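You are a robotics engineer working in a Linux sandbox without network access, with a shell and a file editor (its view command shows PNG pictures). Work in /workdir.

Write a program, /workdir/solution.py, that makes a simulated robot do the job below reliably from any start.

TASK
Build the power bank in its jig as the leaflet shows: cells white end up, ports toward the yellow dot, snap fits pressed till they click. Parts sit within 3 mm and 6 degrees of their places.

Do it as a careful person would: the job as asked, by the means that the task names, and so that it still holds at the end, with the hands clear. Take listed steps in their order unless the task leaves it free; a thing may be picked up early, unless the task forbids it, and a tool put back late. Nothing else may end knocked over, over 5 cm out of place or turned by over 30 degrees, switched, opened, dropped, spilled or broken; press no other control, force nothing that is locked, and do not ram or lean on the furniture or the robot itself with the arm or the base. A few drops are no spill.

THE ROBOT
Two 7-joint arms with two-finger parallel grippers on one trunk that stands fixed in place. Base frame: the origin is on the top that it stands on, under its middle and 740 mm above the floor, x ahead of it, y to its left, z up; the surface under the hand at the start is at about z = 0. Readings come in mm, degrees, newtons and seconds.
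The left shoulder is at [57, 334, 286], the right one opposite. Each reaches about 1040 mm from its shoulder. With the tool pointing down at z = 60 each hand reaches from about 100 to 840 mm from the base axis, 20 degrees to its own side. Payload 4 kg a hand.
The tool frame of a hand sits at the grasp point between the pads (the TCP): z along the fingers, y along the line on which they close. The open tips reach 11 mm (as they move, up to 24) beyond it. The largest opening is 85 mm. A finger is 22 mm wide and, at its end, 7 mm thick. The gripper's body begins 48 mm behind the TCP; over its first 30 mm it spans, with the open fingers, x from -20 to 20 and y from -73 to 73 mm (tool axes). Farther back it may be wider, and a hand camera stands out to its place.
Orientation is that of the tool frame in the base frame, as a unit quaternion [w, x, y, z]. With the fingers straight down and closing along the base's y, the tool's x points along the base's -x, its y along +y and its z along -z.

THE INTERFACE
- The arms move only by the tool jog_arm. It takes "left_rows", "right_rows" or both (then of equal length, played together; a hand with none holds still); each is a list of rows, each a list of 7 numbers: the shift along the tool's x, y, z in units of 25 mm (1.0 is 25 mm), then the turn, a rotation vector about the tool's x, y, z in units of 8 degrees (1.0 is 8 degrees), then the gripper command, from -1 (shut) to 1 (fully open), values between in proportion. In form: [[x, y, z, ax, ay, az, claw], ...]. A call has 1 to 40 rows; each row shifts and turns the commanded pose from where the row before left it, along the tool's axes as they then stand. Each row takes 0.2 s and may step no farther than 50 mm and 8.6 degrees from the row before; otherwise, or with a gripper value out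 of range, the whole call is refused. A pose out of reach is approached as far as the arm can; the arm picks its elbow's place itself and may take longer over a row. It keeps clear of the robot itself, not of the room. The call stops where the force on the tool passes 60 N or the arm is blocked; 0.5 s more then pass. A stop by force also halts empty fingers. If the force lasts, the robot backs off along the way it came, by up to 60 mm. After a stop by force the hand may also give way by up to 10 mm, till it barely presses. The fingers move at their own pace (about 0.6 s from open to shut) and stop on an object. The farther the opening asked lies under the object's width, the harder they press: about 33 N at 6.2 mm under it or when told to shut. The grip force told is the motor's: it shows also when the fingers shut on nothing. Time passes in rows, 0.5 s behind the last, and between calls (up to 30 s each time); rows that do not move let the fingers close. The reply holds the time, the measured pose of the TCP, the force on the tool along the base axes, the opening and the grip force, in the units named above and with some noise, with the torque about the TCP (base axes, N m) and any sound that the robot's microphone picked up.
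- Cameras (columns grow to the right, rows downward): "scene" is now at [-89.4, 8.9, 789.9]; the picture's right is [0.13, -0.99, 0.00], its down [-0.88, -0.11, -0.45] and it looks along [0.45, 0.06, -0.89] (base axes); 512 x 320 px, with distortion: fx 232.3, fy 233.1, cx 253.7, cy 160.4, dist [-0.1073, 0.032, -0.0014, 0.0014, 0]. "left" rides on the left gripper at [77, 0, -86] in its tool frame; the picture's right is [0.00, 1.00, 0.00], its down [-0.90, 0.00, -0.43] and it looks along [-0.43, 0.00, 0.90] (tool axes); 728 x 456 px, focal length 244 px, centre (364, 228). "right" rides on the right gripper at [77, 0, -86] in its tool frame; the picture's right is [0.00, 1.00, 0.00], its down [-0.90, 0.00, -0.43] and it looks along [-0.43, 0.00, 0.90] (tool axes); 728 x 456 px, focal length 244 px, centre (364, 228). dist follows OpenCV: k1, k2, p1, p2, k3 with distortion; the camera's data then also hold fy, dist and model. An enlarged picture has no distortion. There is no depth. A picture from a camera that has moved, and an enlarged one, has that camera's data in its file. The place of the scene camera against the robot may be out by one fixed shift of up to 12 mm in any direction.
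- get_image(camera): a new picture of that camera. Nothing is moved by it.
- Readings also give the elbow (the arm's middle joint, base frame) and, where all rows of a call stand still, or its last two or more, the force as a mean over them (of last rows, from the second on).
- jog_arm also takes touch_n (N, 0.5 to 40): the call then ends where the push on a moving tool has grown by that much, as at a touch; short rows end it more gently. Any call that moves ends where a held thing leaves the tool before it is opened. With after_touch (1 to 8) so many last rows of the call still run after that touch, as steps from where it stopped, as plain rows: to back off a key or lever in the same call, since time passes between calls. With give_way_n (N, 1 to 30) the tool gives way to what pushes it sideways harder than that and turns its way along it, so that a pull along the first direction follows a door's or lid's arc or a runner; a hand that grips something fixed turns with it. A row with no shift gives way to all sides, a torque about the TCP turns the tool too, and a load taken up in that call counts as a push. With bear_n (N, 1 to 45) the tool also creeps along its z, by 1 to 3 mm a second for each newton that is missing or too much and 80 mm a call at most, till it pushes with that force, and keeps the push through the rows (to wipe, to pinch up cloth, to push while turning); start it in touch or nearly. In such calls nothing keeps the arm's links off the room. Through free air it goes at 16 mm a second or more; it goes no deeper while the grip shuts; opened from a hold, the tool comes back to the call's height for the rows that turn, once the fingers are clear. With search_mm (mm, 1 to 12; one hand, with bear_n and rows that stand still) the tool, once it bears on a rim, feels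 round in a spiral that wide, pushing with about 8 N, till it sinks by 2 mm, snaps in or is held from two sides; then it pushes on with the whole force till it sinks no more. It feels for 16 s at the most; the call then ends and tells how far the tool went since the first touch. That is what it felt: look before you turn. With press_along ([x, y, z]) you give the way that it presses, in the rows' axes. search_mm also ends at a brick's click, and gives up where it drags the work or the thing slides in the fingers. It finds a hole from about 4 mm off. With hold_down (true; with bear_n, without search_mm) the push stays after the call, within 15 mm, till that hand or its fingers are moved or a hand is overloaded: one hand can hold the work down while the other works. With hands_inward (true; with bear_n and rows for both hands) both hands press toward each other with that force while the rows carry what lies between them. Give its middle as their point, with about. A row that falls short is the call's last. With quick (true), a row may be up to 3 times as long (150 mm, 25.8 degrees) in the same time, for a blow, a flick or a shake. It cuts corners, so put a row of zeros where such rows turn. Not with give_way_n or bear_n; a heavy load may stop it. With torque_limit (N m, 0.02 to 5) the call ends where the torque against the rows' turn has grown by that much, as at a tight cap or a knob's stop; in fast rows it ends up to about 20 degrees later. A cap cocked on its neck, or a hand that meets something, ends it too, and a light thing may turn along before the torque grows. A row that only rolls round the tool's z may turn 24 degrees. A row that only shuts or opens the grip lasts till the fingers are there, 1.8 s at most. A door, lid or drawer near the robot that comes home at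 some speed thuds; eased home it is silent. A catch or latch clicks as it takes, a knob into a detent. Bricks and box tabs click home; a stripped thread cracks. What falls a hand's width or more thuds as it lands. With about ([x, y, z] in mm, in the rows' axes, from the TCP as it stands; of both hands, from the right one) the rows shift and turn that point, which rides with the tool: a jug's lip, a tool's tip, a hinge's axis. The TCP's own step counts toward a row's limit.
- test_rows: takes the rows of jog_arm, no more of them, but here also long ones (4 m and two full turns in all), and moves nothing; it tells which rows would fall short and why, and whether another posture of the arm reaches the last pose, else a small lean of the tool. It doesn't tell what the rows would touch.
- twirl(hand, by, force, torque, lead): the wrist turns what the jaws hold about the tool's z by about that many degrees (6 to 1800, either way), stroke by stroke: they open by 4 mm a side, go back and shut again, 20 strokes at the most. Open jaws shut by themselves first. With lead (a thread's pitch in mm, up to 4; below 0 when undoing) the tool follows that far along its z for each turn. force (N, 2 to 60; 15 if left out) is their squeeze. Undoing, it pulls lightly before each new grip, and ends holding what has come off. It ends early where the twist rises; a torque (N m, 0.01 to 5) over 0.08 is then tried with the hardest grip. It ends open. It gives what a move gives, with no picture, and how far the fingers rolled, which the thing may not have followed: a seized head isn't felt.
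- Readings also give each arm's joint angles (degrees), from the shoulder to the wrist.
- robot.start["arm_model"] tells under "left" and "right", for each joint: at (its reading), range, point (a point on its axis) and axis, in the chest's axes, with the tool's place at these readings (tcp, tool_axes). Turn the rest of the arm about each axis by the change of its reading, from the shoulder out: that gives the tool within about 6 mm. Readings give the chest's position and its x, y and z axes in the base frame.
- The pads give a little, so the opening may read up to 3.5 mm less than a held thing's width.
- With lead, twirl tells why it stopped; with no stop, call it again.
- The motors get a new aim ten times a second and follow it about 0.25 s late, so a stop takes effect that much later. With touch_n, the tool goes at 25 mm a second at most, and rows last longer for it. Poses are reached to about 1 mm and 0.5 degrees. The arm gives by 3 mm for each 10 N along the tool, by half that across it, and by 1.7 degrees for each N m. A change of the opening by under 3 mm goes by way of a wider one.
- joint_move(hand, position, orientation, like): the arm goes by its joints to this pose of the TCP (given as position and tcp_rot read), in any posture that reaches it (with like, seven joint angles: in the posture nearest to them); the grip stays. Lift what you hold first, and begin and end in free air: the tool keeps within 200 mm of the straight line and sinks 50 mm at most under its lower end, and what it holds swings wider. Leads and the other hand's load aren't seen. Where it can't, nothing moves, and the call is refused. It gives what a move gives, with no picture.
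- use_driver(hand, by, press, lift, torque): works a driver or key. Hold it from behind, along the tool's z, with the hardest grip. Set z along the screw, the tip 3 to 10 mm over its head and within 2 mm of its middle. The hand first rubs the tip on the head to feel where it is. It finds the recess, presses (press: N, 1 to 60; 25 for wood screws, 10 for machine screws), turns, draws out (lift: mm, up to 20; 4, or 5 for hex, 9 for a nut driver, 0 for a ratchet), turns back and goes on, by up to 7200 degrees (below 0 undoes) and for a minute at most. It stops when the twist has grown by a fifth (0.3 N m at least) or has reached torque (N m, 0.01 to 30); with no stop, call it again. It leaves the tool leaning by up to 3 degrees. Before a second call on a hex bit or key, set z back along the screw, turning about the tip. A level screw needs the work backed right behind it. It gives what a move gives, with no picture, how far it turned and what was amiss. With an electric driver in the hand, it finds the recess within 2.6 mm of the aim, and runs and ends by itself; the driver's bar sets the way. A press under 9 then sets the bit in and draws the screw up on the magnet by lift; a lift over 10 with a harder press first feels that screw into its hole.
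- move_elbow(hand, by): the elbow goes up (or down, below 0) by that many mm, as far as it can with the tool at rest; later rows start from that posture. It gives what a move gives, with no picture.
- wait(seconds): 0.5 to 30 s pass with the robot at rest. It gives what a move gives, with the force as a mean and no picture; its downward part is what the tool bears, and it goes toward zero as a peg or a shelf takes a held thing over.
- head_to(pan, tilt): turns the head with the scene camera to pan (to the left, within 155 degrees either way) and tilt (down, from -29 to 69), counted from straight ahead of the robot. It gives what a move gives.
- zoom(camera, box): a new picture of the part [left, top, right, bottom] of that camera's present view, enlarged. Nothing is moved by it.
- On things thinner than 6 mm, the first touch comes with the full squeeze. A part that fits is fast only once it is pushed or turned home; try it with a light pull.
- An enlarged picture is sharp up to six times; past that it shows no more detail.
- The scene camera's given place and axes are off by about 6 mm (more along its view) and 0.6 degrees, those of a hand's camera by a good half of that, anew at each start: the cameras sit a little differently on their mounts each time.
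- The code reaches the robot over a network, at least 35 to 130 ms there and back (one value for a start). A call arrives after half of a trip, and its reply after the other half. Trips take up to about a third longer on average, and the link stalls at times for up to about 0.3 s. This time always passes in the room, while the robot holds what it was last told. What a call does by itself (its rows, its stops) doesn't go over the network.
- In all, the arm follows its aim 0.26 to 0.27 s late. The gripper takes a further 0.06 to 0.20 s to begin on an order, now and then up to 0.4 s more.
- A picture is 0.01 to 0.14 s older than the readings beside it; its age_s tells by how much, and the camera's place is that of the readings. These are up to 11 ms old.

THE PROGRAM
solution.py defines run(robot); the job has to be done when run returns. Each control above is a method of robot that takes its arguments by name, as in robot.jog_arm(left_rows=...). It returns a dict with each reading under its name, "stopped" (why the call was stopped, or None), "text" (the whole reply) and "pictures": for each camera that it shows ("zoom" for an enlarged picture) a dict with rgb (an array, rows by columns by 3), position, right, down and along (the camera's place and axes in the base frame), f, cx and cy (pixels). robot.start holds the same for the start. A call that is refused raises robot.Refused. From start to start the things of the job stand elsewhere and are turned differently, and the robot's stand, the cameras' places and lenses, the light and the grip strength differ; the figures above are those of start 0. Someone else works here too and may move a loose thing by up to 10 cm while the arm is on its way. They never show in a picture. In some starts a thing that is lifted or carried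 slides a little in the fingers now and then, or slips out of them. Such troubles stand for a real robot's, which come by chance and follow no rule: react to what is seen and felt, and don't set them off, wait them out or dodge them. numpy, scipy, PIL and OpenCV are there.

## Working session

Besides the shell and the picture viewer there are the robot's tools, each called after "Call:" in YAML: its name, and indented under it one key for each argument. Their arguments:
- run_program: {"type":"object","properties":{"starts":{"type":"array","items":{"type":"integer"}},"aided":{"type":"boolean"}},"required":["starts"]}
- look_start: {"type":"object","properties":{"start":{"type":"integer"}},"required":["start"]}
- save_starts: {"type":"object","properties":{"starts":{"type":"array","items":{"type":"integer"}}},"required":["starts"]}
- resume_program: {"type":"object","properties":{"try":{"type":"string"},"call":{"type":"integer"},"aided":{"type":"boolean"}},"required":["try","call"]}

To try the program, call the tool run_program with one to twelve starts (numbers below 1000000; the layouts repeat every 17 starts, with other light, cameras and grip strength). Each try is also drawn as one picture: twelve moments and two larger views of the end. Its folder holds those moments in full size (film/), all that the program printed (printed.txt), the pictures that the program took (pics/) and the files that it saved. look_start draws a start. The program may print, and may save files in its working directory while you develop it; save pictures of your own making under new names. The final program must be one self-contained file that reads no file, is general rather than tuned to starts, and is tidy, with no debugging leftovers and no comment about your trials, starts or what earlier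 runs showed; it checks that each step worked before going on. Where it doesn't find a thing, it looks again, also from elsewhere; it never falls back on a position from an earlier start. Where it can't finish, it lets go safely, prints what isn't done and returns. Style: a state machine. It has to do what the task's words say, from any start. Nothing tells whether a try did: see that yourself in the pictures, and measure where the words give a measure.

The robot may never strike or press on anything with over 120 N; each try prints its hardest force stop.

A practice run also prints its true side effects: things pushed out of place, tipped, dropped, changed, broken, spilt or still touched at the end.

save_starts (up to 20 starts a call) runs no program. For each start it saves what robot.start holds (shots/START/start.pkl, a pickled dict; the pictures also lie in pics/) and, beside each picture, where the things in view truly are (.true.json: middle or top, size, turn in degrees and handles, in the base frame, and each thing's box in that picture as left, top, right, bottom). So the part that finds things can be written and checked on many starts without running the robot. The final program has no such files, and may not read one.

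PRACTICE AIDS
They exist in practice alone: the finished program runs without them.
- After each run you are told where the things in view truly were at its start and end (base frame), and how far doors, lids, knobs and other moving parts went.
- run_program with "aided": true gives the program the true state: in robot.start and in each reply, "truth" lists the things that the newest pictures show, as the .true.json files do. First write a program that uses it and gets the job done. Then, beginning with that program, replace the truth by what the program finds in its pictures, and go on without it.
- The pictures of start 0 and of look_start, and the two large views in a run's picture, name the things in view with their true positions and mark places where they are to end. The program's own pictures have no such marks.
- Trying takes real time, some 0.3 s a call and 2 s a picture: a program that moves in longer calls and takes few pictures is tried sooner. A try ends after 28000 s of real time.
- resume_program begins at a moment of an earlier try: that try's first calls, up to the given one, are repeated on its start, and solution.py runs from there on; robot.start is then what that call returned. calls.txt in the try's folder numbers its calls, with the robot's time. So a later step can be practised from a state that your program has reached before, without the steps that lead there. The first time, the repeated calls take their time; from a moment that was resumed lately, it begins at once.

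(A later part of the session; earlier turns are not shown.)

```bash
cd /workdir; awk '/^INSERT sleeve/,/^CHOOSE torch lens/' runs/019_start38/log.txt | grep "^[A-Z]\|touch_n': [23]\|bear_n\|HEARD\|press home" | cut -c1-150 | head -60; echo; grep -n -B8 -A22 "HEARD pop" runs/026_start87/log.txt | grep -v "view\|update" | cut -c1-160; echo; grep -n -B6 -A16 "HEARD pop" runs/026_start88/log.txt | grep -v "view\|update" | cut -c1-160
```

```text
INSERT sleeve@0 t=564 real=915 cpu=97
     #351 576.8 r jog_a n=39 {'touch_n': 3} [379.9 -68.6 108.5] w 27.5 F [ 0.1 -0.1 -0.6]   
PRESS sleeve@0 t=580 real=945 cpu=97
     #357 584.4 r jog_a n=7 {'touch_n': 2} [380.2 -70.  136.3] w 18.7 F [0.2 0.7 1.3]  stopped in row 6 (right hand): the force on the tool changed by
     #358 586.3 r jog_a n=6 {'bear_n': 20, 'give_way_n': 1} [380.7 -69.9 134.6] w 19.6 F [-1.3 -0.6 19.3] HEARD snap  
   press home z 135.50 ['snap']
ADVANCE sleeve@0 t=587 real=958 cpu=97
CHOOSE top cap@0 t=587 real=958 cpu=97
EXAMINE top cap@0 t=591 real=962 cpu=97
TAKE top cap@0 t=596 real=974 cpu=101
CARRY top cap@0 t=606 real=985 cpu=101
INSERT top cap@0 t=612 real=1004 cpu=103
     #378 618.1 r jog_a n=6 {'touch_n': 3} [380.  -69.8 136.8] w 27.8 F [0.3 0.4 0.3]  stopped in row 6 (right hand): the force on the tool changed by
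     #379 619.6 r jog_a n=2  [380.  -69.8 136.8] w 37.3 F [ 0.8  0.5 -0.3] HEARD snap  
PRESS top cap@0 t=621 real=1020 cpu=103
     #383 624.5 r jog_a n=7 {'touch_n': 2} [380.  -64.4 143.3] w 0.2 F [-1.3 -0.4  0.8]  stopped in row 5 (right hand): the force on the tool changed 
     #384 626.4 r jog_a n=6 {'bear_n': 24, 'give_way_n': 1} [380.2 -64.2 143.2] w 0.2 F [-1.2  0.2 22.6]   
     #388 631.3 r jog_a n=7 {'touch_n': 2} [ 380.4 -119.5  143.4] w 0.2 F [ 0.1 -0.1  0.2]  stopped in row 6 (right hand): the force on the tool chang
     #389 633.1 r jog_a n=6 {'bear_n': 24, 'give_way_n': 1} [ 380.8 -120.   142.7] w 0.2 F [-1.2  0.  23.3] HEARD pop  
     #392 637.5 r jog_a n=7 {'touch_n': 2} [379.8 -20.3 143.4] w 0.2 F [-1.  -0.2  0.5]  stopped in row 5 (right hand): the force on the tool changed 
     #393 639.4 r jog_a n=6 {'bear_n': 24, 'give_way_n': 1} [380.6 -19.8 142.8] w 0.2 F [-1.6  0.1 23.1]   
     #396 643.2 r jog_a n=7 {'touch_n': 2} [380.5 -64.5 143.4] w 0.2 F [-0.6  0.   0.8]  stopped in row 6 (right hand): the force on the tool changed 
     #397 645.0 r jog_a n=6 {'bear_n': 32, 'give_way_n': 1} [380.8 -64.4 143.1] w 0.2 F [-1.3  1.2 32.3]   
     #400 649.0 r jog_a n=7 {'touch_n': 2} [ 380.4 -120.5  143.3] w 0.2 F [-0.1  0.4  0.8]  stopped in row 6 (right hand): the force on the tool chang
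     #401 650.8 r jog_a n=6 {'bear_n': 32, 'give_way_n': 1} [ 380.8 -120.8  142.4] w 0.2 F [-1.8  0.1 31.4]   
     #405 656.1 r jog_a n=7 {'touch_n': 2} [380.  -20.  143.2] w 0.2 F [-0.4  0.   0.5]  stopped in row 6 (right hand): the force on the tool changed 
     #406 657.9 r jog_a n=6 {'bear_n': 32, 'give_way_n': 1} [380.5 -19.4 142.6] w 0.2 F [-1.7 -0.1 32. ]   
     #409 661.7 r jog_a n=7 {'touch_n': 2} [380.4 -64.1 143.2] w 0.2 F [0.4 0.  1.2]  stopped in row 6 (right hand): the force on the tool changed by 
     #410 663.5 r jog_a n=6 {'bear_n': 40, 'give_way_n': 1} [380.7 -64.  142.9] w 0.2 F [-2.5 -0.1 40.2]   
     #413 667.7 r jog_a n=7 {'touch_n': 2} [ 380.5 -119.6  143.1] w 0.2 F [-0.6 -0.3  0.2]  stopped in row 6 (right hand): the force on the tool chang
     #414 669.6 r jog_a n=6 {'bear_n': 40, 'give_way_n': 1} [ 381.  -120.5  142.3] w 0.2 F [-2.4  0.6 38. ]   
     #417 674.2 r jog_a n=7 {'touch_n': 2} [379.9 -19.7 143.2] w 0.2 F [-0.6 -0.6 -0.1]  stopped in row 7 (right hand): the force on the tool changed 
     #418 676.0 r jog_a n=6 {'bear_n': 40, 'give_way_n': 1} [381.3 -19.  142.2] w 0.2 F [-1.5 -1.  39. ] HEARD pop  
     #419 677.0 r joint n=0  [381.2 -18.9 149.2] w 0.2 F [ 0.5 -0.4 -0.1] HEARD snap  
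   press home z 141.90 ['snap', 'pop', 'pop', 'snap']
ADVANCE top cap@0 t=677 real=1144 cpu=104
CHOOSE torch lens@-40 t=677 real=1144 cpu=104

1010-   truly off [-0.79  0.64  0.19] from grip [-1.16  0.68  0.19] tilt 3
1011-   held case 83 dust stopper moved [-0.36  0.04  0.  ] [-0.   -0.    0.01] support 0.90 n 21 0.2s
1012-   goal [330.25 122.01 112.1 ] tool z 144.00
1013-INSERT dust stopper@2 t=1256 real=1877 cpu=277
1014-     #771 1257.5 l jog_a n=1  [330.8 120.8 165.1] w 9.2 F [0.2 0.  0. ]   
1015-     #772 1258.7 l jog_a n=3 {'touch_n': 4} [331.1 121.8 152.7] w 9.2 F [-0.1 -0.6 -0.4]   
1016-     #773 1259.5 l joint n=0  [330.3 121.4 152.6] w 9.2 F [-0.4 -0.7  0.5]   ('Q', [36, 17, -2, 119, 0, 44, 52])
1017-     #774 1261.8 l jog_a n=11 {'touch_n': 3} [330.  120.9 145.4] w 8.8 F [-0.4 -0.6 -1.8] HEARD snap stopped in row 8 (left hand): the force on the tool ch
1018:     #775 1262.9 l jog_a n=2  [331.1 121.  146.1] w 18.0 F [-0.3 -0.9 -0.4] HEARD pop  
1019-     #776 1263.7 l jog_a n=1  [330.3 121.3 157.8] w 18.0 F [ 0.3 -0.6 -0.1]   
1020-PRESS dust stopper@2 t=1264 real=1887 cpu=277
1021-     #777 1265.1 l jog_a n=2  [330.3 121.2 157.8] w 0.0 F [-0.2 -0.3 -0.4]   
1022-     #778 1265.9 l jog_a n=1  [330.5 122.3 156.7] w 0.0 F [-0.5  1.   0.2]   
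1023-     #779 1267.6 l jog_a n=7 {'touch_n': 2} [330.2 123.1 151.5] w 0.0 F [ 0.1 -0.2  1.5] HEARD snap stopped in row 6 (left hand): the force on the tool cha
1024-     #780 1269.4 l jog_a n=6 {'bear_n': 20, 'give_way_n': 1} [331.2 123.  150.2] w 0.0 F [-0.2  1.2 18.8]   
1025-     #781 1270.3 l joint n=0  [330.9 122.9 157.5] w 0.0 F [ 0.8 -1.4  0.6]   ('Q', [35, 16, -2, 119, 0, 44, 53])
1026-   press home z 149.90 ['snap', 'pop', 'snap']
1027-ADVANCE dust stopper@2 t=1270 real=1896 cpu=277
1028-CHOOSE dust stopper@1 t=1270 real=1896 cpu=277
1029-     #782 1272.7 l jog_a n=1  [330.6 123.3 163.5] w 28.0 F [-0.3 -0.4  0.1]   
1030-     #783 1276.3 l joint n=0  [392.1  11.5 152.2] w 28.0 F [-0.1  0.5  0.7]   ('Q', [40, 35, 0, 88, -6, 65, -3])
1031-     #784 1278.3 l joint n=0  [405.1 -36.9 130.2] w 28.0 F [0.7 0.1 0.7]   ('Q', [42, 45, 0, 75, -9, 73, -29])
1032-     #786 1279.2 l jog_a n=1  [405.  -36.4 118.8] w 28.0 F [-0.7  0.2  0. ]   
1033-   grasp left dust stopper [381.4  13.2   4.6] yaw -9.3 tilt 90.0 lvl 0.0 s 0.92 tool [388.04  12.16  27.12] yaw -189 lean -15 open 28 w 15.8 detours 2 cos
1034-EXAMINE dust stopper@1 t=1279 real=1905 cpu=278
1037-     #789 1283.5 l jog_a n=3  [400.   10.5  71.4] w 28.0 F [-0.1 -0.1 -0.2]   
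1039-   measure case 85 dust stopper [381.4  13.2   4.6] yaw -9.3 tilt 90.0 lvl 0.0 s 0.92 -> dust stopper [382.4  12.9   4.6] yaw -9.4 tilt 90.0 lvl 0.0 s 0.93
1040-CHOOSE dust stopper@1 t=1285 real=1917 cpu=282

734-   held case 61 torch lens moved [ 0.41 -0.24 -0.  ] [ 0. -0.  0.] support 1.00 n 44 0.2s
735-   goal [380.21  89.93 113.9 ] tool z 142.20
736-INSERT torch lens@4 t=893 real=1383 cpu=195
737-     #544 894.4 l jog_a n=1  [380.   90.8 160.9] w 15.8 F [-0.3 -0.4  0.1]   
738-     #545 895.6 l jog_a n=3 {'touch_n': 4} [380.1  91.5 148.8] w 15.8 F [-0.9 -0.3  0.1]   
739-     #546 897.7 l jog_a n=9 {'touch_n': 3} [379.8  91.2 144. ] w 15.8 F [ 1.2 -0.7 -0.6] HEARD snap stopped in row 7 (left hand): the force on the tool chan
740:     #547 898.9 l jog_a n=2  [379.7  91.6 144.1] w 24.9 F [ 0.  -0.6 -0.5] HEARD pop  
741-     #548 899.8 l jog_a n=1  [379.7  91.7 154.5] w 24.9 F [-0.3  0.   0.4]   
742-PRESS torch lens@4 t=900 real=1390 cpu=195
743-     #549 901.2 l jog_a n=2  [379.8  91.7 154.5] w 0.2 F [-0.3  0.   1.1]   
744-     #550 902.1 l jog_a n=1  [379.9  90.7 152.4] w 0.2 F [ 0.4  0.4 -0.5]   
745-     #551 903.9 l jog_a n=7 {'touch_n': 2} [380.5  89.6 147.9] w 0.2 F [0.4 0.6 0.2] HEARD snap stopped in row 6 (left hand): the force on the tool changed 
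746-     #552 905.7 l jog_a n=6 {'bear_n': 12, 'give_way_n': 1} [380.7  89.1 147.5] w 0.2 F [ 1.1 -0.4 12. ]   
747-     #553 906.6 l joint n=0  [381.1  88.6 154.6] w 0.2 F [ 0.8  1.  -0.9]   ('Q', [35, 23, -2, 109, 2, 48, 52])
748-   press home z 146.70 ['snap', 'pop', 'snap']
749-ADVANCE torch lens@4 t=907 real=1399 cpu=195
750-CHOOSE button@3 t=907 real=1399 cpu=195
751-     #554 908.9 l jog_a n=1  [380.6  89.1 162.3] w 0.2 F [0.6 0.3 0.6]   
752-     #555 914.0 l joint n=0  [336.  621.3 339.3] w 0.2 F [-0.2  0.1 -1. ]   ('Q', [-46, 12, 1, 86, 0, 81, 137])
753-     #556 915.0 l joint n=0  [317.4 635.9 339.8] w 0.2 F [-0.1  0.7  0.3]   ('Q', [-48, 12, 2, 87, 0, 81, 141])
754-     #557 916.7 r jog_a n=1  [ 458.3 -365.   339.8] w 24.0 F [-0.2  0.1 -0.3]   
755-     #558 917.7 r joint n=0  [ 466.7 -348.   340.4] w 24.0 F [-0.8  0.3 -0.1]   ('Q', [-2, 13, 1, 85, 0, 82, 93])
756-     #559 921.6 r joint n=0  [330.1 144.1 160.2] w 24.0 F [-0.4 -0.2  0.5]   ('Q', [60, 39, 0, 78, 0, 63, 30])
```

```bash
cd /workdir; cat runs/030_start112/printed.txt | cut -c1-260 | head -70; echo ======; cat runs/031_start112/printed.txt | cut -c1-260 | head -80
```

```text
PULL 3
jog_arm {} [ 379.9 -164.1  148.6] w 41.9 F [0.  0.5 0.2] M [-0.01  0.01  0.  ] None 
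jog_arm {} [ 379.9 -169.6  147.5] w 41.9 F [ 0.1 -0.2 -0.4] M [0.01 0.05 0.  ] None 
joint_move {} [ 379.9 -170.3  146.1] w 41.9 F [-0.2 -0.3  0.2] M [-0.01  0.03  0.  ] None 
jog_arm {} [ 379.3 -169.7  136.2] w 41.9 F [ 0.  -0.1  0.3] M [-0.03  0.   -0.02] None 
jog_arm {} [ 379.5 -169.7  136.6] w 27.9 F [-1.1 -0.3  0.9] M [-0.03  0.04 -0.01] None 
wait {} [ 379.5 -169.7  136.6] w 27.9 F [0.6 0.8 1.6] M [-0.03  0.06 -0.03] None 
jog_arm {'touch_n': 6} [ 379.4 -170.4  139. ] w 27.9 F [ 0.2  0.4 -1.3] M [-0.03  0.02  0.01] None 
wait {} [ 379.5 -170.3  139. ] w 27.9 F [ 0.4 -0.7 -1.6] M [0.01 0.02 0.  ] None 
   came free
jog_arm {'touch_n': 3} [ 379.6 -170.1  136.6] w 27.9 F [-0.8  0.2 -1.5] M [ 0.    0.   -0.03] None stopped in row 6 (right hand): the force
jog_arm {} [ 379.8 -170.1  137.8] w 38.2 F [-0.7  0.5 -0.3] M [ 0.02  0.01 -0.01] None 
jog_arm {} [ 379.5 -169.9  150.5] w 38.2 F [-0.1 -0.4  0.1] M [-0.01 -0.02 -0.03] None 
PRESS 24
jog_arm {} [ 379.5 -169.9  150.4] w 0.0 F [-0.3  0.1 -0.6] M [-0.03  0.04  0.01] None 
jog_arm {} [ 379.6 -163.9  149.5] w 0.0 F [-0.3  0.3  0.1] M [-0.04  0.04  0.01] None 
joint_move {} [ 379.9 -164.1  148.2] w 0.0 F [-0.5  1.1  0.2] M [ 0.   -0.03 -0.01] None 
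jog_arm {'touch_n': 2} [ 380.5 -164.   143.4] w 0.0 F [0.8 0.3 0.8] M [0.02 0.01 0.03] None stopped in row 9 (right hand): the force
   felt 1.5
jog_arm {'bear_n': 24} [ 381.2 -163.7  143.1] w 0.0 F [-1.  -0.6 23.2] M [-0.02  0.1   0.02] None 
joint_move {} [ 381.3 -163.9  150. ] w 0.0 F [-0.5  0.3  0.1] M [-0.01  0.02  0.  ] None 
   proud 1.1999999999999886
PULL 5
jog_arm {} [ 381.3 -163.8  150. ] w 41.7 F [-0.2  0.1  0.3] M [ 0.02  0.02 -0.02] None 
jog_arm {} [ 379.2 -169.9  146.5] w 41.7 F [ 0.5  0.3 -1.1] M [-0.01  0.02 -0.03] None 
jog_arm {} [ 379.7 -169.6  136.9] w 41.7 F [ 0.7  0.2 -1.1] M [-0.03 -0.02  0.02] None 
jog_arm {} [ 379.8 -169.6  136.9] w 27.9 F [-0.2  0.4  1.3] M [0. 0. 0.] None 
wait {} [ 379.8 -169.6  136.9] w 27.9 F [ 0.4 -0.2 -0.2] M [ 0.01  0.   -0.02] None 
jog_arm {'touch_n': 6} [ 380.2 -170.3  141.7] w 27.9 F [-0.3  0.7 -1.4] M [0.04 0.08 0.04] None 
wait {} [ 380.1 -170.3  141.7] w 27.9 F [ 0.4 -0.7 -1.3] M [0.04 0.03 0.04] None 
   came free
jog_arm {'touch_n': 3} [ 380.2 -169.7  138. ] w 27.9 F [ 0.3 -0.1  1.7] M [-0.02  0.04  0.02] None stopped in row 8 (right hand): the force
jog_arm {} [ 380.1 -169.7  138. ] w 38.1 F [ 0.   0.7 -0.7] M [ 0.   -0.01 -0.01] None 
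jog_arm {} [ 380.4 -170.   150.7] w 38.1 F [-0.3  0.5 -0.1] M [0.01 0.05 0.01] None 
PRESS 24
jog_arm {} [ 380.4 -170.   150.7] w 0.0 F [ 0.8  0.3 -0.5] M [-0.04  0.01  0.  ] None 
jog_arm {} [ 379.3 -163.4  148.3] w 0.0 F [ 0.2 -0.5 -0.6] M [-0.03 -0.02  0.01] None 
joint_move {} [ 380.2 -163.9  148.2] w 0.0 F [-0.2 -0.7 -0.3] M [-0.03 -0.01 -0.02] None 
jog_arm {'touch_n': 2} [ 379.8 -164.2  144.3] w 0.0 F [ 0.1 -0.8  0.7] M [ 0.01  0.02 -0.04] None stopped in row 9 (right hand): the force
   felt 2.4000000000000057
jog_arm {'bear_n': 24} [ 381.  -163.6  143.1] w 0.0 F [-0.6 -0.5 23.5] M [-0.04  0.03 -0.01] None 
joint_move {} [ 381.1 -163.5  149.8] w 0.0 F [ 0.5 -0.5  0.9] M [ 0.    0.   -0.03] None 
   proud 1.1999999999999886
PULL 8
jog_arm {} [ 381.2 -163.4  150. ] w 42.4 F [0.1 0.1 0.5] M [-0.01  0.01 -0.02] None 
jog_arm {} [ 380.6 -170.   146.3] w 42.4 F [-0.4 -0.5  0. ] M [0.01 0.02 0.01] None 
jog_arm {} [ 381.  -169.9  136.5] w 42.4 F [-0.3  0.3 -0.3] M [-0.02  0.02  0.03] None 
joint_move {} [ 380.2 -169.8  136.5] w 42.4 F [0.1 0.3 0. ] M [-0.01  0.03 -0.01] None 
jog_arm {} [ 380.1 -169.7  136.4] w 27.9 F [0.4 0.5 1.5] M [-0.02  0.04  0.02] None 
wait {} [ 380.1 -169.7  136.4] w 27.9 F [ 0.8 -0.7  0.5] M [0.04 0.06 0.02] None 
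jog_arm {'touch_n': 6} [ 379.4 -170.   144.1] w 27.9 F [-0.1  0.8 -1.8] M [0.06 0.01 0.02] None 
wait {} [ 379.5 -170.   144.2] w 27.9 F [-0.5  0.3 -1.7] M [0.02 0.   0.  ] None 
   came free
jog_arm {'touch_n': 3} [ 379.9 -170.   137.2] w 27.9 F [-0.3  0.6  1.6] M [-0.01  0.04 -0.01] None 
jog_arm {} [ 379.9 -170.1  135.1] w 38.6 F [ 1.  -0.4  0.5] M [ 0.01  0.02 -0.01] None 
jog_arm {} [ 379.9 -171.1  149.2] w 38.6 F [-0.7 -0.3  0.8] M [ 0.01 -0.01  0.02] None 
PRESS 24
jog_arm {} [ 379.9 -171.   149.3] w 0.0 F [ 0.7 -0.4  0.2] M [-0.03  0.01 -0.03] None 
jog_arm {} [ 380.8 -164.3  147.7] w 0.0 F [-0.1  0.3 -0.4] M [-0.03 -0.03  0.01] None 
jog_arm {'touch_n': 2} [ 380.4 -164.4  144.4] w 0.0 F [-0.4 -0.2  0.4] M [0.01 0.01 0.  ] None stopped in row 9 (right hand): the force
   felt 2.5
jog_arm {'bear_n': 24} [ 380.8 -164.   143.2] w 0.0 F [-0.5 -0.8 23.3] M [-0.02  0.1  -0.01] None 
joint_move {} [ 380.9 -163.7  149.9] w 0.0 F [ 0.2  1.8 -0.8] M [0.01 0.   0.  ] None 
   proud 1.299999999999983
PULL 5
jog_arm {} [ 381.1 -163.7  149.9] w 42.7 F [0.6 0.2 0.3] M [-0.03  0.    0.04] None 
jog_arm {} [ 380.6 -170.4  146.5] w 42.7 F [-0.2  0.6 -0.2] M [-0.02  0.   -0.04] None 
jog_arm {} [ 380.4 -171.   137. ] w 42.7 F [-0.4 -0.1 -0.1] M [0.02 0.   0.  ] None 
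joint_move {} [ 380.4 -170.2  136.1] w 42.7 F [-1.  -0.5  0.1] M [ 0.02 -0.01 -0.04] None 
jog_arm {} [ 380.4 -170.1  136.1] w 27.9 F [-0.3  0.   0.3] M [0.   0.03 0.03] None 
======
TRUTH start [('charge board', (380.0, -170.0, 104.0), -90.0, 0), ('teal sleeve', (380.0, -170.0, 65.0), 90.0, 0), ('white bottom cap', (380.0, -170.0, 19.0), -90.0, 0), ('white top cap', (380.0, -169.0, 114.0), -89.0, 0)]
jog_arm {} [ 380.  -163.9  148.7] w 41.7 F [-0.4 -0.7  0.4] M [0.01 0.   0.07] None 
jog_arm {} [ 379.9 -169.4  148.7] w 41.7 F [-1.   0.1  0.1] M [ 0.03 -0.02  0.01] None 
joint_move {} [ 379.8 -169.7  147.6] w 41.7 F [ 0.7 -0.2  0.8] M [ 0.01 -0.03  0.  ] None 
jog_arm {} [ 379.6 -169.2  138. ] w 41.7 F [ 0.2 -0.5  0. ] M [-0.01  0.01  0.03] None 
jog_arm {} [ 379.6 -169.2  138. ] w 27.9 F [-0.1 -0.5 -0.2] M [0.   0.05 0.01] None 
wait {} [ 379.6 -169.2  138. ] w 27.9 F [-0.2 -0.1 -0.4] M [0.   0.   0.04] None 
jog_arm {'touch_n': 6} [ 379.3 -169.9  149.4] w 27.9 F [ 0.3 -0.2 -1.5] M [0.03 0.01 0.01] None 
wait {} [ 379.2 -169.9  149.2] w 27.9 F [ 0.   0.6 -1.6] M [ 0.   -0.05  0.02] None 
TRUTH lifted 12 [('charge board', (380.0, -170.0, 104.0), -90.0, 0), ('teal sleeve', (380.0, -170.0, 76.0), 90.0, 1), ('white bottom cap', (380.0, -170.0, 19.0), -90.0, 0), ('white top cap', (379.0, -170.0, 126.0), -89.0, 1)]
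jog_arm {'touch_n': 3} [ 379.7 -169.8  139.3] w 27.9 F [-0.8  0.9  0.2] M [ 0.05  0.13 -0.02] None stopped in row 12 (right hand): the forc
wait {} [ 379.7 -169.8  139.4] w 27.9 F [-0.6  0.1 -0.4] M [0.01 0.1  0.  ] None 
TRUTH lowered [('charge board', (380.0, -170.0, 104.0), -90.0, 0), ('teal sleeve', (380.0, -170.0, 67.0), 90.0, 0), ('torch reflector', (380.0, -210.0, 104.0), 97.0, 0), ('white bottom cap', (380.0, -170.0, 19.0), -90.0, 0), ('white top cap', (380.0, -170.0, 1
jog_arm {'bear_n': 10} [ 380.2 -169.5  138. ] w 27.9 F [-0.2  0.4  7.9] M [0.11 0.17 0.  ] None 
joint_move {} [ 380.3 -169.6  138. ] w 27.9 F [ 0.  -1.   1.4] M [0.03 0.01 0.02] None 
TRUTH borne 10 [('charge board', (380.0, -170.0, 104.0), -90.0, 0), ('teal sleeve', (380.0, -170.0, 65.0), 90.0, 0), ('torch reflector', (380.0, -210.0, 104.0), 97.0, 0), ('white bottom cap', (380.0, -170.0, 19.0), -90.0, 0), ('white top cap', (380.0, -170.0, 
jog_arm {} [ 380.2 -169.6  138. ] w 38.1 F [-0.3  0.   0. ] M [-0.04  0.   -0.02] None 
jog_arm {} [ 380.  -169.7  151.5] w 38.1 F [ 0.5  0.3 -1. ] M [-0.01 -0.01 -0.03] None 
TRUTH let go [('charge board', (380.0, -170.0, 104.0), -90.0, 0), ('teal sleeve', (380.0, -170.0, 65.0), 90.0, 0), ('torch reflector', (380.0, -210.0, 104.0), 97.0, 0), ('white bottom cap', (380.0, -170.0, 19.0), -90.0, 0), ('white top cap', (380.0, -170.0, 11
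PRESS 24
jog_arm {} [ 379.7 -169.6  151.4] w 0.0 F [-0.6 -0.1  0.5] M [ 0.   -0.02  0.  ] None 
jog_arm {} [ 379.9 -164.2  147.7] w 0.0 F [ 0.6  0.  -1.3] M [-0.02  0.03 -0.02] None 
jog_arm {'touch_n': 2} [ 380.5 -163.7  143.3] w 0.0 F [-0.2  0.5  0.9] M [ 0.02 -0.02 -0.04] None stopped in row 10 (right hand): the forc
   felt 1.4000000000000057
jog_arm {'bear_n': 24} [ 380.6 -163.4  143.1] w 0.0 F [-1.3 -0.4 22.8] M [-0.06  0.06  0.  ] None 
joint_move {} [ 380.6 -163.2  149.8] w 0.0 F [ 0.  -0.3 -0.3] M [ 0.01 -0.02  0.01] None 
   proud 1.1999999999999886
TRUTH pressed [('charge board', (380.0, -170.0, 104.0), -90.0, 0), ('teal sleeve', (380.0, -170.0, 65.0), 90.0, 0), ('torch reflector', (380.0, -210.0, 104.0), 97.0, 0), ('white bottom cap', (380.0, -170.0, 19.0), -90.0, 0), ('white top cap', (380.0, -170.0, 1
PRESS 40
jog_arm {} [ 380.8 -163.3  150. ] w 0.0 F [ 0.1  0.4 -0.2] M [ 0.01 -0.01  0.02] None 
jog_arm {} [ 379.6 -164.2  147.7] w 0.0 F [-0.6  0.7  0. ] M [-0.02 -0.04 -0.01] None 
jog_arm {'touch_n': 2} [ 380.1 -163.8  143.5] w 0.0 F [ 0.3 -0.2 -0.3] M [0.01 0.03 0.  ] None stopped in row 10 (right hand): the forc
   felt 1.5999999999999943
jog_arm {'bear_n': 40} [ 380.3 -163.6  143.2] w 0.0 F [-1.3  0.1 38.1] M [-0.11  0.09  0.02] None 
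joint_move {} [ 381.  -163.8  150.1] w 0.0 F [ 0.   0.7 -0.7] M [ 0.01 -0.01 -0.03] None 
   proud 1.299999999999983
TRUTH pressed [('charge board', (380.0, -170.0, 104.0), -90.0, 0), ('teal sleeve', (380.0, -170.0, 65.0), 90.0, 0), ('white bottom cap', (380.0, -170.0, 19.0), -90.0, 0), ('white top cap', (380.0, -170.0, 114.0), -89.0, 0)]
```

```bash
cd /workdir; cat src/e_find.py; cat dev/r.py dev/ed.py; ls -la runs/029_start116
```

```text
# ------------------------------------------------------------------ finding things by outline

def resting(kind, tilt, level=0.0):
    """The pose of a thing turned by tilt that lies on a level, its middle over the origin."""
    T = tilt @ shift(*-kind.middle)
    return shift(z=level - apply(T, kind.corners)[:, 2].min()) @ T


def reversed_pose(kind, T):
    """The thing turned half round about the vertical through its middle."""
    middle = shift(*apply(T, kind.middle))
    return middle @ turn("z", 180) @ inv(middle) @ T


class Evidence:
    """How each pixel of a view speaks for or against a kind of thing.

    A score is 1 where the whole outline has the kind's colours and nothing around it has.
    """
    UNSEEN = 0.4

    def __init__(self, kind, view, taken):
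        self.kind, self.view = kind, view
        mask, ground = view.mask(*kind.colours) & ~taken, view.mask(*GROUND) & ~view.hand_mask
        holes, _ = ndimage.label(~mask)
        areas = np.bincount(holes.ravel())
        bare = np.bincount(holes.ravel(), ground.ravel()) > 0.5 * areas
        small = areas * view.pixel_size(view.on_level(view.size / 2, 0)) ** 2 < 450
        self.own = (mask | (small & (~bare | kind.long))[holes]) & ~view.hand_mask
        blurred_rim = (cv2.dilate(self.own.astype(np.uint8), np.ones((3, 3))) > 0) & ~view.mask("mat")
        merit = np.select([self.own, blurred_rim, ground, taken], [1, 0.7, -0.2 if kind.glossy else -1, self.UNSEEN])
        self.merit = merit.astype(np.float32) - self.UNSEEN

    def _window(self, near, radius, size):
        """The part of the picture around a pixel, no finer than the kind needs."""
        kind = self.kind
        zoom = min(2.0, size / (0.55 if kind.small else 1.6))
        reach = radius + 0.65 * np.linalg.norm(kind.size) / size + 8 / zoom
        corner, side = np.floor(near - reach), int(2 * reach * zoom) + 2
        warp = np.float32(np.c_[zoom * np.eye(2), (0.5 - corner) * zoom - 0.5])
        return corner, zoom, [cv2.warpAffine(image.astype(np.float32), warp, (side, side))
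                              for image in (self.merit, self.own)]

    def match(self, rest, near, radius):
        """The score and pose of the best place near a pixel for a thing that lies like rest."""
        kind, view, height = self.kind, self.view, apply(rest, self.kind.middle)[2]
        size = max(float(view.pixel_size(view.on_level(near, height))), 0.02)
        corner, zoom, (merit, own) = self._window(near, radius, size)
        rim = int(np.clip(4 * zoom / size, 3, 6))
        spill = 1.3 if kind.small else 0.8

        def place(yaw, pixel, radius):
            x, y, _ = view.on_level(pixel, height)
            polygons = [(p - pixel) * zoom for p in view.outlines(kind.solids, flat(x, y, 0, yaw) @ rest)]
            anchor = np.ceil(-np.concatenate(polygons).min(0).clip(max=0)) + rim + 1
            shape = (np.concatenate(polygons).max(0).clip(min=0) + anchor + rim + 2).astype(int)
            low, high = ((pixel - corner + way * radius) * zoom + way + 0.5 for way in (-1, 1))
            low, high = np.clip([low, high + 1], 0, len(own)).astype(int)
            if shape.max() > 2 * len(own) or (high <= low).any():
                return -1.0, yaw, pixel
            fine = paint(np.zeros(4 * shape[::-1], np.uint8), [4 * (p + anchor + 0.5) for p in polygons])
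            body = cv2.resize(fine.astype(np.float32), tuple(shape), interpolation=cv2.INTER_AREA)
            ring = cv2.dilate(body, np.ones((2 * rim + 1,) * 2)) - cv2.dilate(body, np.ones((3, 3)))
            options = dict(anchor=tuple(anchor.astype(int)), borderType=cv2.BORDER_CONSTANT)
            score = (cv2.filter2D(merit, -1, body / body.sum(), **options)
                     - cv2.filter2D(own, -1, spill * ring / ring.sum(), **options))
            _, value, _, at = cv2.minMaxLoc(score[low[1]:high[1], low[0]:high[0]])
            return value + self.UNSEEN, yaw, (low + at + 0.5) / zoom + corner

        round_on_top = not kind.symmetry and abs(rest[2, 2]) > 0.9
        step = 20 if kind.small else 7.5
        yaws = [0] if round_on_top else np.arange(0, 360 if kind is STOPPER else 180, step)
        _, yaw, pixel = max((place(yaw, near, radius) for yaw in yaws), key=itemgetter(0))
        yaws = [0] if round_on_top else yaw + step * np.linspace(-0.8, 0.8, 9)
        score, yaw, pixel = max((place(yaw, pixel, 8 / size) for yaw in yaws), key=itemgetter(0))
        x, y, _ = view.on_level(pixel, height)
        return score, flat(x, y, 0, yaw) @ rest

    def rate(self, thing):
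        """The score of a thing just where it is."""
        body = self.view.covered(thing.kind.solids, thing.pose)
        ring = self.view.covered(thing.kind.solids, thing.pose, 2 + 2 / self.view.scale_at(thing.middle)) & ~body
        return self.UNSEEN + self.merit[body].mean() - self.own[ring].mean() if body.any() and ring.any() else 0.0


def best_thing(kinds, view, taken, near, radius, level):
    """The likeliest thing of these kinds near a pixel.  Upright is tried first."""
    evidence, found = {kind: Evidence(kind, view, taken) for kind in kinds}, []
    for tumbled in (False, True):
        for kind in kinds:
            for tilt in kind.tumbled if tumbled else (UPRIGHT,):
                score, T = evidence[kind].match(resting(kind, tilt, level), near, radius)
                for T in (T, reversed_pose(kind, T))[:1 + bool(kind.spots)]:
                    found.append(Thing(kind, T, score * (0.6 + 0.4 * spot_share(kind, T, view)) - 0.08 * tumbled))
        best = max(found, key=attrgetter("score"))
        if best.score > 0.68:
            break
    return best


def spot_share(kind, T, view):
    """The share of a thing's telltale spots that have their colours; a half if none can be seen."""
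    if not kind.spots:
        return 1.0
    height = apply(inv(T), view.eye)[2]
    spots = [spot for spot in kind.spots if (height > spot[2] + 10 if spot[2] else height < -10)]
    if kind is REFLECTOR and abs(T[2, 2]) < 0.7:      # on its side, its ends mirror the mat
        return 0.7
    if not spots:
        return 0.5
    patch = np.array([(0, 0, 0), (1, 1, 0), (1, -1, 0), (-1, 1, 0), (-1, -1, 0)])
    shaded = {("white",): PALE} if T[2, 2] < 0.7 else {}
    seen, right = np.sum([view.shows(apply(T, place + patch), shaded.get(colours, colours))
                          for *place, colours in spots], (0, 2))
    return right / seen if seen else 0.5


def patches(mask, view, height, areas, allowed=None):
    """The patches of a mask within a range of areas, largest first, each with its middle and radius."""
    _, index, stats, _ = cv2.connectedComponentsWithStats(mask.astype(np.uint8))
    found = []
    for k in 1 + np.argsort(-stats[1:, 4])[:200]:
        left, top, width, tall, area = stats[k]
        middle = np.array([left + width / 2, top + tall / 2])
        place = view.on_level(middle, height)
        if areas[0] < area * view.pixel_size(place) ** 2 < areas[1] and (allowed is None or allowed(place)):
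            found.append((index == k, middle, max(width, tall) / 2))
    return found


def claim(thing, view):
    """The pixels that a thing accounts for.  Other things may lie on the jig and the fixtures."""
    kind, scale = thing.kind, view.scale_at(thing.middle)
    if view.pixel_size(thing.corners).max() <= 0:
        return np.zeros_like(view.hand_mask)
    inside = view.covered(kind.solids, thing.pose, min(2 / scale + 1, 30))
    if kind is LEAFLET:
        margin = view.covered(kind.solids, thing.pose, min(10 / scale, 40))
        return view.covered(kind.solids, thing.pose) | margin & view.mask(*PALE, "black")
    if kind is JIG:
        return inside & view.mask("slate") | view.covered(kind.prisms[1:], thing.pose, min(5 / scale, 40))
    if kind in FIXTURES:
        coloured = cv2.dilate(view.mask(*kind.colours).astype(np.uint8), np.ones((5, 5))) > 0
        return inside & coloured & ~view.mask(*CELL.colours)
    return inside


def claims(things, view):
    return np.logical_or.reduce([view.hand_mask] + [claim(thing, view) for thing in things])


def find_things(view, taken, allowed, kinds, level):
    """The things of some like kinds that a view shows at allowed places outside the taken pixels, lying on a level."""
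    kind, found = kinds[0], []
    short, medium, long = np.sort(kind.size)
    areas = (0.15 * long * short, (9 if long > 40 else 3.5) * long * medium)
    height = level + kind.middle[2]
    seeds = view.mask(*kind.colours)
    if kind is CELL:      # from above it shows as a thin ring
        seeds, areas = ndimage.binary_fill_holes(seeds), (0.4 * short ** 2, areas[1])
    thin = np.ones((int(np.clip(2.5 / view.scale_at(view.on_level(view.size / 2, level)), 2, 12)),) * 2, np.uint8)
    seeds = cv2.morphologyEx((seeds & ~taken).astype(np.uint8), cv2.MORPH_OPEN, thin)
    queue = patches(seeds, view, height, areas, allowed)[:12]
    while queue:
        patch, middle, radius = queue.pop(0)
        if (patch & ~taken).sum() < 0.3 * patch.sum():
            continue
        thing = best_thing(kinds, view, taken, middle, radius, level)
        pixels = claim(thing, view)
        if thing.score > 0.5 and (pixels & patch & ~taken).sum() > 0.15 * patch.sum():
            found.append(thing)
            taken = taken | pixels
            if kind in (CELL, REFLECTOR):
                queue += patches(patch & ~taken, view, height, areas, allowed)
    return found


def bare_share(thing, view):
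    """The share of a thing's outline where the view shows the bare ground; None if it is not in view."""
    if view.shows(thing.surface[::3], ())[0].mean() < 0.35:
        return None
    inside = view.covered(thing.kind.solids, thing.pose) & ~view.hand_mask
    return (inside & view.mask(*GROUND)).sum() / max(inside.sum(), 1)


def find_jig(view):
    """The jig's rough pose in a view as a thing, or None."""
    evidence = Evidence(JIG, view, ~view.mask(*JIG.colours, *GROUND, "black") | view.hand_mask)
    x, y, z, colours = JIG.spots[0]
    near_dot = [(x + dx, y + dy, z) for dx, dy in product(around(6, 2), repeat=2)]
    found = []
    for _, middle, radius in patches(view.mask("slate") & ~view.hand_mask, view, 10, (1500, 20000),
                                     lambda place: np.linalg.norm(place) < 900)[:5]:
        score, T = evidence.match(UPRIGHT, middle, 1.5 * radius)
        for T in (T, reversed_pose(JIG, T)):
            if score > 0.7 and view.shows(apply(T, near_dot), colours)[1].mean() > 0.1:
                found.append(Thing(JIG, T, score))
    return max(found, key=attrgetter("score"), default=None)


def find_leaflet(views, jig):
    """The leaflet that stands behind the jig, by the pale margin along its foot and sides."""
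    easel = LEAFLET.solids[0]
    along, heights = np.linspace(-0.47, 0.47, 16) * easel.width, np.linspace(10, 110, 8)

    def border(inset):
        foot = [(easel.lean * inset, y, inset) if inset > 0 else (inset, y, 0) for y in along]
        return np.array(foot + [(easel.lean * z, side * (easel.width / 2 - inset), z)
                                for z in heights for side in (1, -1)])

    best, score = shift(*jig[:2, 3] + (180, 0)), 0.0
    for steps in ((around(100, 5), around(150, 10), around(8, 2)), (around(6, 2), around(10, 2), around(2, 0.5))):
        poses = spread(best, [(x, y, 0, 0, 0, yaw) for x, y, yaw in product(*steps)], best)
        seen, right = 20.0, 0.0
        for points, colours in ((border(5), PALE), (border(-6), GROUND)):
            world = np.einsum("kij,nj->kni", poses[:, :3, :3], points) + poses[:, None, :3, 3]
            for view in views:
                counts = np.sum(view.shows(world, colours), 2)
                seen, right = seen + counts[0], right + counts[1]
        best, score = poses[(right / seen).argmax()], (right / seen).max()
    return Thing(LEAFLET, best, score)


# ------------------------------------------------------------------ measuring from close by

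def measure(thing, views, others, fallen=False):
    """The thing with its pose as views from two places show it.  One that has fallen may lie on another."""
    near = [other for other in others if other.kind not in (LEAFLET, PILLAR) and thing.distance_to(other) < 80]
    guesses, eye = [thing], views[0].eye
    for level in {round(other.top) for other in near if fallen and other.top < 30 and thing.distance_to(other) < 3}:
        if level > thing.level + 4:
            rise = (eye - thing.middle) * (level - thing.level) / (eye - thing.middle)[2]
            guesses.append(replace(thing, pose=shift(*rise) @ thing.pose))
    return max((measure_on_level(guess, views, near, fallen) for guess in guesses),
               key=lambda found: found.score - 0.1 * (found.level > thing.level + 4))


def measure_on_level(thing, views, near, fallen):
    """Measures a thing that lies about as high as was thought, any way up."""
    kind = thing.kind
    views = sorted(views, key=lambda view: -round(thing.hidden_share(view.eye, near) * 3))
    view = views[-1]
    cover = [(other.kind.solids, other.pose) for other in near if other.top > thing.top + 3 or kind is CELL]
    propped = kind not in FIXTURES and any(thing.distance_to(other) < 3 for other in near)
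    masking = [other for other in near if other.top > thing.top + 3 or other.kind in FIXTURES
               or other.top > thing.level + 3 and kind.resembles(other.kind)]
    evidence = Evidence(kind, view, claims([other for other in masking if other.score > 0.7], view))

    def fitted(guess):
        fit = fit_resting(kind, guess, views, cover, propped)
        found = Thing(kind, fit.pose, examined=True)
        spots = max(spot_share(kind, fit.pose, view) for view in views)
        found.score = (fit.support + evidence.rate(found)) / 2 * (0.5 + 0.5 * spots)
        if fallen and not kind.small:
            found.score += 0.3 * (hole_support(kind, fit.pose, views, cover) - 0.6)
        return found

    def merit(found):
        as_known = thing.examined and not thing.upright and found.pose[:3, 2] @ thing.pose[:3, 2] > 0.7
        return found.score + (0.05 * kind.small if fallen or kind is STOPPER else 0.2) * found.upright + 0.15 * as_known

    found = [fitted(thing.pose)]
    for tilt in (UPRIGHT, *kind.tumbled):
        _, T = evidence.match(resting(kind, tilt, thing.level), view.project(thing.middle),
                              (16 if fallen else 10) / view.scale_at(thing.middle))
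        two_ways = kind.symmetry == 360 or not kind.long and abs(T[2, 2]) < 0.9
        found += [fitted(T) for T in (T, reversed_pose(kind, T))[:1 + two_ways]]
        if two_ways and kind.small and fallen:
            found.append(fitted(fit_any_heading(kind, T, views, cover)))
        best = max(found, key=merit)
        if best.upright and not fallen and best.score > (0.8 if kind is STOPPER else 0.65):
            break
    return best


def fit_any_heading(kind, T, views, cover):
    """The pose near T, turned any way about the vertical, that the edges bear out best."""
    middle, fits = shift(*apply(T, kind.middle)), []
    for yaw in range(0, 360, 15):
        poses = spread(T, [(x, y, 0, 0, 0, yaw) for x, y in product(around(5, 1), repeat=2)], middle)
        merit = sum(scan_edges(kind, poses, view, 0.6, cover) for view in views)
        fits += [fit_edges(kind, guess, views, (3, 3, 0, 0, 0, 4), cover=cover) for guess in poses[[0, merit.argmax()]]]
    return max(fits, key=attrgetter("support")).pose


def fit_resting(kind, T, views, cover, propped):
    """Fits a thing that lies on the mat or, if another is near enough to prop it, higher up or aslant."""
    def heights(T):
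        return apply(T, kind.corners)[:, 2]

    spin = 4 if kind.symmetry or abs(T[2, 2]) < 0.9 else 0
    slope = 12 if kind.long else 24 if kind is CELL and spin else 0
    frame = flat(*apply(T, kind.middle), heading(kind.lengthwise(T)))
    sight = apply(inv(frame), views[-1].eye)
    rises = [rise for rise in around(24, 1.5) if heights(T).min() + rise > -3]
    steps = [(*(sight * rise / sight[2] + (along, 0, 0)), 0, pitch, 0) for rise, along, pitch
             in product(rises, around(min(slope, 4), 2), around(slope, 2))]
    poses = spread(T, steps, frame)
    merit = sum(scan_edges(kind, poses, view, 0.7, cover) for view in views)
    aloft = fit_edges(kind, poses[merit.argmax()], views, (3, 3, 3, 4 * kind.long, slope / 3, spin), cover=cover)

    up = np.round(T[2, :3]) if abs(T[2, :3]).max() > 0.95 else T[2, :3]
    tilt = Rotation.align_vectors([0, 0, 1], T[:3, :3] @ up)[0].as_rotvec(degrees=True)
    level = spread(T, [(0, 0, 0, *tilt)], shift(*frame[:3, 3]))[0]
    level = spread(level, [(*sight * -heights(level).min() / sight[2], 0, 0, 0)], frame)[0]
    on_mat = fit_edges(kind, level, views, (3, 3, 0, 0, 0, spin), cover=cover)
    raised = heights(aloft.pose).mean() - heights(on_mat.pose).mean() > 1.5
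    return aloft if raised and aloft.support > on_mat.support + (0 if propped else 0.25) else on_mat


def shows_seated(thing, view, built):
    """Whether a view shows a thing just where it should be among the built ones, the right way up."""
    cover = [(other.kind.solids, other.pose) for other in built]
    fit = fit_edges(thing.kind, thing.pose, [view], (1.5, 1.5, 0, 0, 0, 0), cover=cover)
    return fit.support > 0.85 and gap(fit.pose, thing.pose)[0] < 2.5 and spot_share(thing.kind, fit.pose, view) > 0.75


def bite(kind, held):
    """How far a held thing can slide before it leaves the fingers."""
    return float(np.clip(finger_reach(kind.grip[2]) - apply(held, kind.corners)[:, 2].min(), 0, 38))


def squared(kind, held):
    """The poses into which the fingers may roll a long thing that they took aslant."""
    roll = np.degrees(np.arctan2(held[1, 2], held[1, 1])) % 90
    return [held @ shift(*kind.middle) @ turn("x", by) @ shift(*-kind.middle)
            for by in (roll, roll - 90) if 5 < abs(by) < 50]


def measure_held(kind, held, view):
    """The fit of a thing between the fingers, in which it may have slid or swung; its pose is the tool's frame.

    A small thing shows too little of its distance to tell a slide from a shift across, so it is given one or the other.
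    """
    pads, start = view.tool @ shift(z=16), view.tool @ held
    big, spin = not kind.small, 0.5 if kind.symmetry else 0
    best = fit_edges(kind, start, [view], (1.5, 0.5, 1.5 * big, 0, 2 * big, spin), pads)
    merit = best.support + 0.06 - 0.06 * kind.small * max(gap(start, best.pose)[0] - 1.2, 0)
    slides = sorted(np.arange(-30 if big else -8, bite(kind, held)), key=abs)
    for across, swings in ((around(2 * big, 1), [0]), (around(12 * big, 1.5), around(15, 2.5))):
        poses = spread(start, [(x, 0, z, 0, swing, 0) for x, z, swing in product(across, slides, swings)], pads)
        for k in np.argsort(-scan_edges(kind, poses, view, 0.6))[:6:3]:
            slid = fit_edges(kind, poses[k], [view], (1.5 * big, 0.5, 1.5, 0, 2, spin), pads)
            moved = inv(pads) @ slid.pose @ inv(start) @ pads
            value = slid.support - 0.012 * abs(rotvec(moved)[1]) - 0.008 * abs(moved[0, 3])
            if value > merit:
                best, merit = slid, value
    return Fit(inv(view.tool) @ best.pose, best.support, best.count)


from dv import *
K={k.name:k for k in LEAFLET_STEPS+FIXTURES+(JIG,LEAFLET,PILLAR)}
class Run:
    def __init__(s,name):
        f=glob.glob('/workdir/runs/*%s*/data.pkl'%name)[-1];s.V,s.C=pickle.load(open(f,'rb'))[:2]
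        s.err={d['side']:d['err'] for d in s.V}
    def view(s,n):
        d=s.V[n];pic={**d['pic'],'rgb':cv2.imdecode(d['pic']['rgb'],1)}
        return View(pic,d['tcp'],d['w'],s.err[d['side']],d['hue'])
def things(l): return [Thing(K[n],T,sc,ex) for n,T,sc,ex in l]
class Fake:
    class Refused(Exception): pass
    n=0
    def test_rows(s,**k): Fake.n+=1;return {'text':'every row is in reach'}
def builder(R,case,layout):
    th=things(R.C[case][2]);V=[R.view(n) for n,d in enumerate(R.V) if d['state']=='survey' and d['tcp'][2]>350 and d['call']]
    up=Bench.update;Bench.update=lambda *a:None;B=Bench(th[0],V);Bench.update=up
    rest=th[5:];B.built=[t for t in rest if t.score==1.0 and not t.examined];B.loose=[t for t in rest if t not in B.built]
    f=Fake();f.start=pickle.load(open(f'/workdir/shots/{layout}/start.pkl','rb'));b=Builder(f);b.bench=B;b.planner=Planner(B,b.arms);b.steps=b.steps[len(B.built):]
    for a in b.arms: put(a,b.planner.station(a))
    return b
def put(a,T,q=None):
    a.aim=T;a.readings[a.side+'_joint angles']=a.posture(T) if q is None else q
    x,y,z,w=Rotation.from_matrix(T[:3,:3]).as_quat();a.readings[a.side+'_position']=T[:3,3];a.readings[a.side+'_tcp_rot']=[w,x,y,z]
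def dls(a,q,goal,step=8):
    """min-norm prediction of a jog"""
    start=a.tool_at(q);n=int(max(gap(start,goal)[0]/step,1))+1;q=q.astype(float).copy()
    for k in range(1,n+1):
        T=blend(start,goal,k/n)
        for it in range(2):
            F=a.tool_at(q);err=lambda A,B:np.r_[B[:3,3]-A[:3,3],A[:3,:3]@rotvec(inv(A)@B)*5]
            J=np.array([err(F,a.tool_at(q+.1*e))*10 for e in np.eye(7)]).T
            q+=J.T@np.linalg.solve(J@J.T+1e-3*np.eye(6),err(F,T))
    return q
def sub(f,a,b,n=1):
    f='/workdir/src/'+f if '/' not in f else f
    s=open(f).read();assert s.count(a)>=1,(f,a);assert n is None or s.count(a)==n,(f,a,s.count(a));open(f,'w').write(s.replace(a,b))
total 36956
drwxr-xr-x  2 agent agent     4096 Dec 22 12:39 .
drwxr-xr-x 94 agent agent     4096 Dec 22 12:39 ..
-rw-r--r--  1 agent agent    11070 Jan  1  1970 calls.txt
-rw-r--r--  1 agent agent 36144845 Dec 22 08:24 data.pkl
-rw-r--r--  1 agent agent  1489343 Jan  1  1970 film.png
-rw-r--r--  1 agent agent    51458 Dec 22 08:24 log.txt
-rw-r--r--  1 agent agent      133 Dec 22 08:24 printed.txt
-rw-r--r--  1 agent agent   123954 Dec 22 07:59 solution.py
```

```bash
cd /workdir; for d in runs/028_* runs/029_*; do echo -n "$d "; awk '/^INSERT sleeve/,/^CHOOSE top cap/' $d/log.txt | grep "HEARD\|bear_n\|touch_n': 2" | sed 's/.*jog_a//; s/stopped.*//; s/give_way_n..//' | tr -s ' ' | tr '\n' '|'; echo; done 2>&1 | cut -c1-330
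```

```text
runs/028_start100  n=39 {'touch_n': 3} [379.9 29.2 97.8] w 27.8 F [ 0.2 -0.7 -1.8] HEARD snap |
runs/028_start101  n=39 {'touch_n': 3} [380.3 30.1 100. ] w 27.8 F [-0.3 -0.3 -1.4] HEARD snap |
runs/028_start102  n=7 {'bear_n': 7, ' 1} [379.8 29.2 100.2] w 27.5 F [-1.7 0.7 6.5] HEARD snap |
runs/028_start103  n=16 {'touch_n': 2} [380.2 29.7 136.4] w 18.8 F [0.2 0.2 1.3] | n=6 {'bear_n': 20, ' 1} [380.1 30.2 134.6] w 18.9 F [ 0.1 -0.5 19. ] HEARD snap |
runs/028_start104  n=39 {'touch_n': 3} [330.2 80.5 98.2] w 27.3 F [ 1. -0.3 -2.5] HEARD snap |
runs/028_start105  n=39 {'touch_n': 3} [380.1 130.4 98.5] w 27.3 F [-0.3 0.9 -1.3] HEARD snap |
runs/028_start106  n=39 {'touch_n': 3} [380. -69.7 99.2] w 27.7 F [-0.2 1.3 -3.4] HEARD snap |
runs/028_start107  n=39 {'touch_n': 3} [380. 29.8 98.8] w 27.8 F [ 0.6 -1.4 -2.4] HEARD snap |
runs/029_start108  n=39 {'touch_n': 3} [379.9 -70.5 98.7] w 27.7 F [-0.2 0.2 -2.9] HEARD snap | n=16 {'touch_n': 2} [380. -70. 135.5] w 19.1 F [1.2 0.2 1.3] | n=6 {'bear_n': 20, ' 1} [380.5 -70. 134.5] w 19.5 F [-0.5 -0.2 20.3] |
runs/029_start109  n=39 {'touch_n': 3} [380. -71.6 98. ] w 28.1 F [ 0. -1.1 -1.9] HEARD snap | n=16 {'touch_n': 2} [379.5 -69.2 135.2] w 18.9 F [-0.1 0.2 0.5] | n=6 {'bear_n': 20, ' 1} [380.3 -69.1 134.3] w 19.5 F [-1.1 -0.7 19.3] |
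runs/029_start110  n=39 {'touch_n': 3} [380.4 -20.2 98. ] w 27.6 F [-1.9 0.2 -4.3] HEARD snap | n=16 {'touch_n': 2} [379.8 -20.2 135.4] w 18.8 F [-1.3 -0.5 1.4] | n=6 {'bear_n': 20, ' 1} [380.5 -20. 134.6] w 19.4 F [-1.5 -0.5 20. ] |
runs/029_start111  n=16 {'touch_n': 2} [379.7 231.1 136.3] w 19.3 F [ 0.7 0.8 -0.4] | n=6 {'bear_n': 20, ' 1} [380.7 231.3 134.6] w 20.1 F [-0.2 -0.8 19.8] HEARD snap |
runs/029_start112  n=39 {'touch_n': 3} [ 379.9 -170.5 98.2] w 27.5 F [ 1. 0.2 -3.1] HEARD snap | n=16 {'touch_n': 2} [ 380.4 -170.7 135.5] w 18.9 F [0.4 0.5 0.3] | n=6 {'bear_n': 20, ' 1} [ 380.5 -170.4 134.4] w 19.1 F [ 0.1 -0.6 19.7] |
runs/029_start113  n=39 {'touch_n': 3} [ 380. -169.6 98.4] w 27.3 F [-0.5 1. -4.3] HEARD snap | n=16 {'touch_n': 2} [ 380.5 -170.1 135.2] w 18.9 F [ 0.1 -0.2 1.1] | n=6 {'bear_n': 20, ' 1} [ 380.7 -170.2 134.3] w 19.8 F [-1.3 0.1 19.6] |
runs/029_start114  n=8 {'bear_n': 7, ' 1} [280.2 30.8 98.2] w 27.5 F [-1.1 -2.3 6.8] HEARD snap | n=16 {'touch_n': 2} [280.3 29.7 135.2] w 19.0 F [-0.6 -0.1 -0.2] | n=6 {'bear_n': 20, ' 1} [280.7 29.9 134.6] w 19.7 F [-1.3 -1.6 19.4] |
runs/029_start115  n=39 {'touch_n': 3} [380.1 129.7 98.1] w 27.5 F [ 0.4 0.1 -2.4] HEARD snap | n=16 {'touch_n': 2} [380.3 130.4 135.3] w 19.4 F [0.2 0.6 0.9] | n=6 {'bear_n': 20, ' 1} [380.4 130.2 134.5] w 19.4 F [-1.1 0.2 18.7] |
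runs/029_start116 
```

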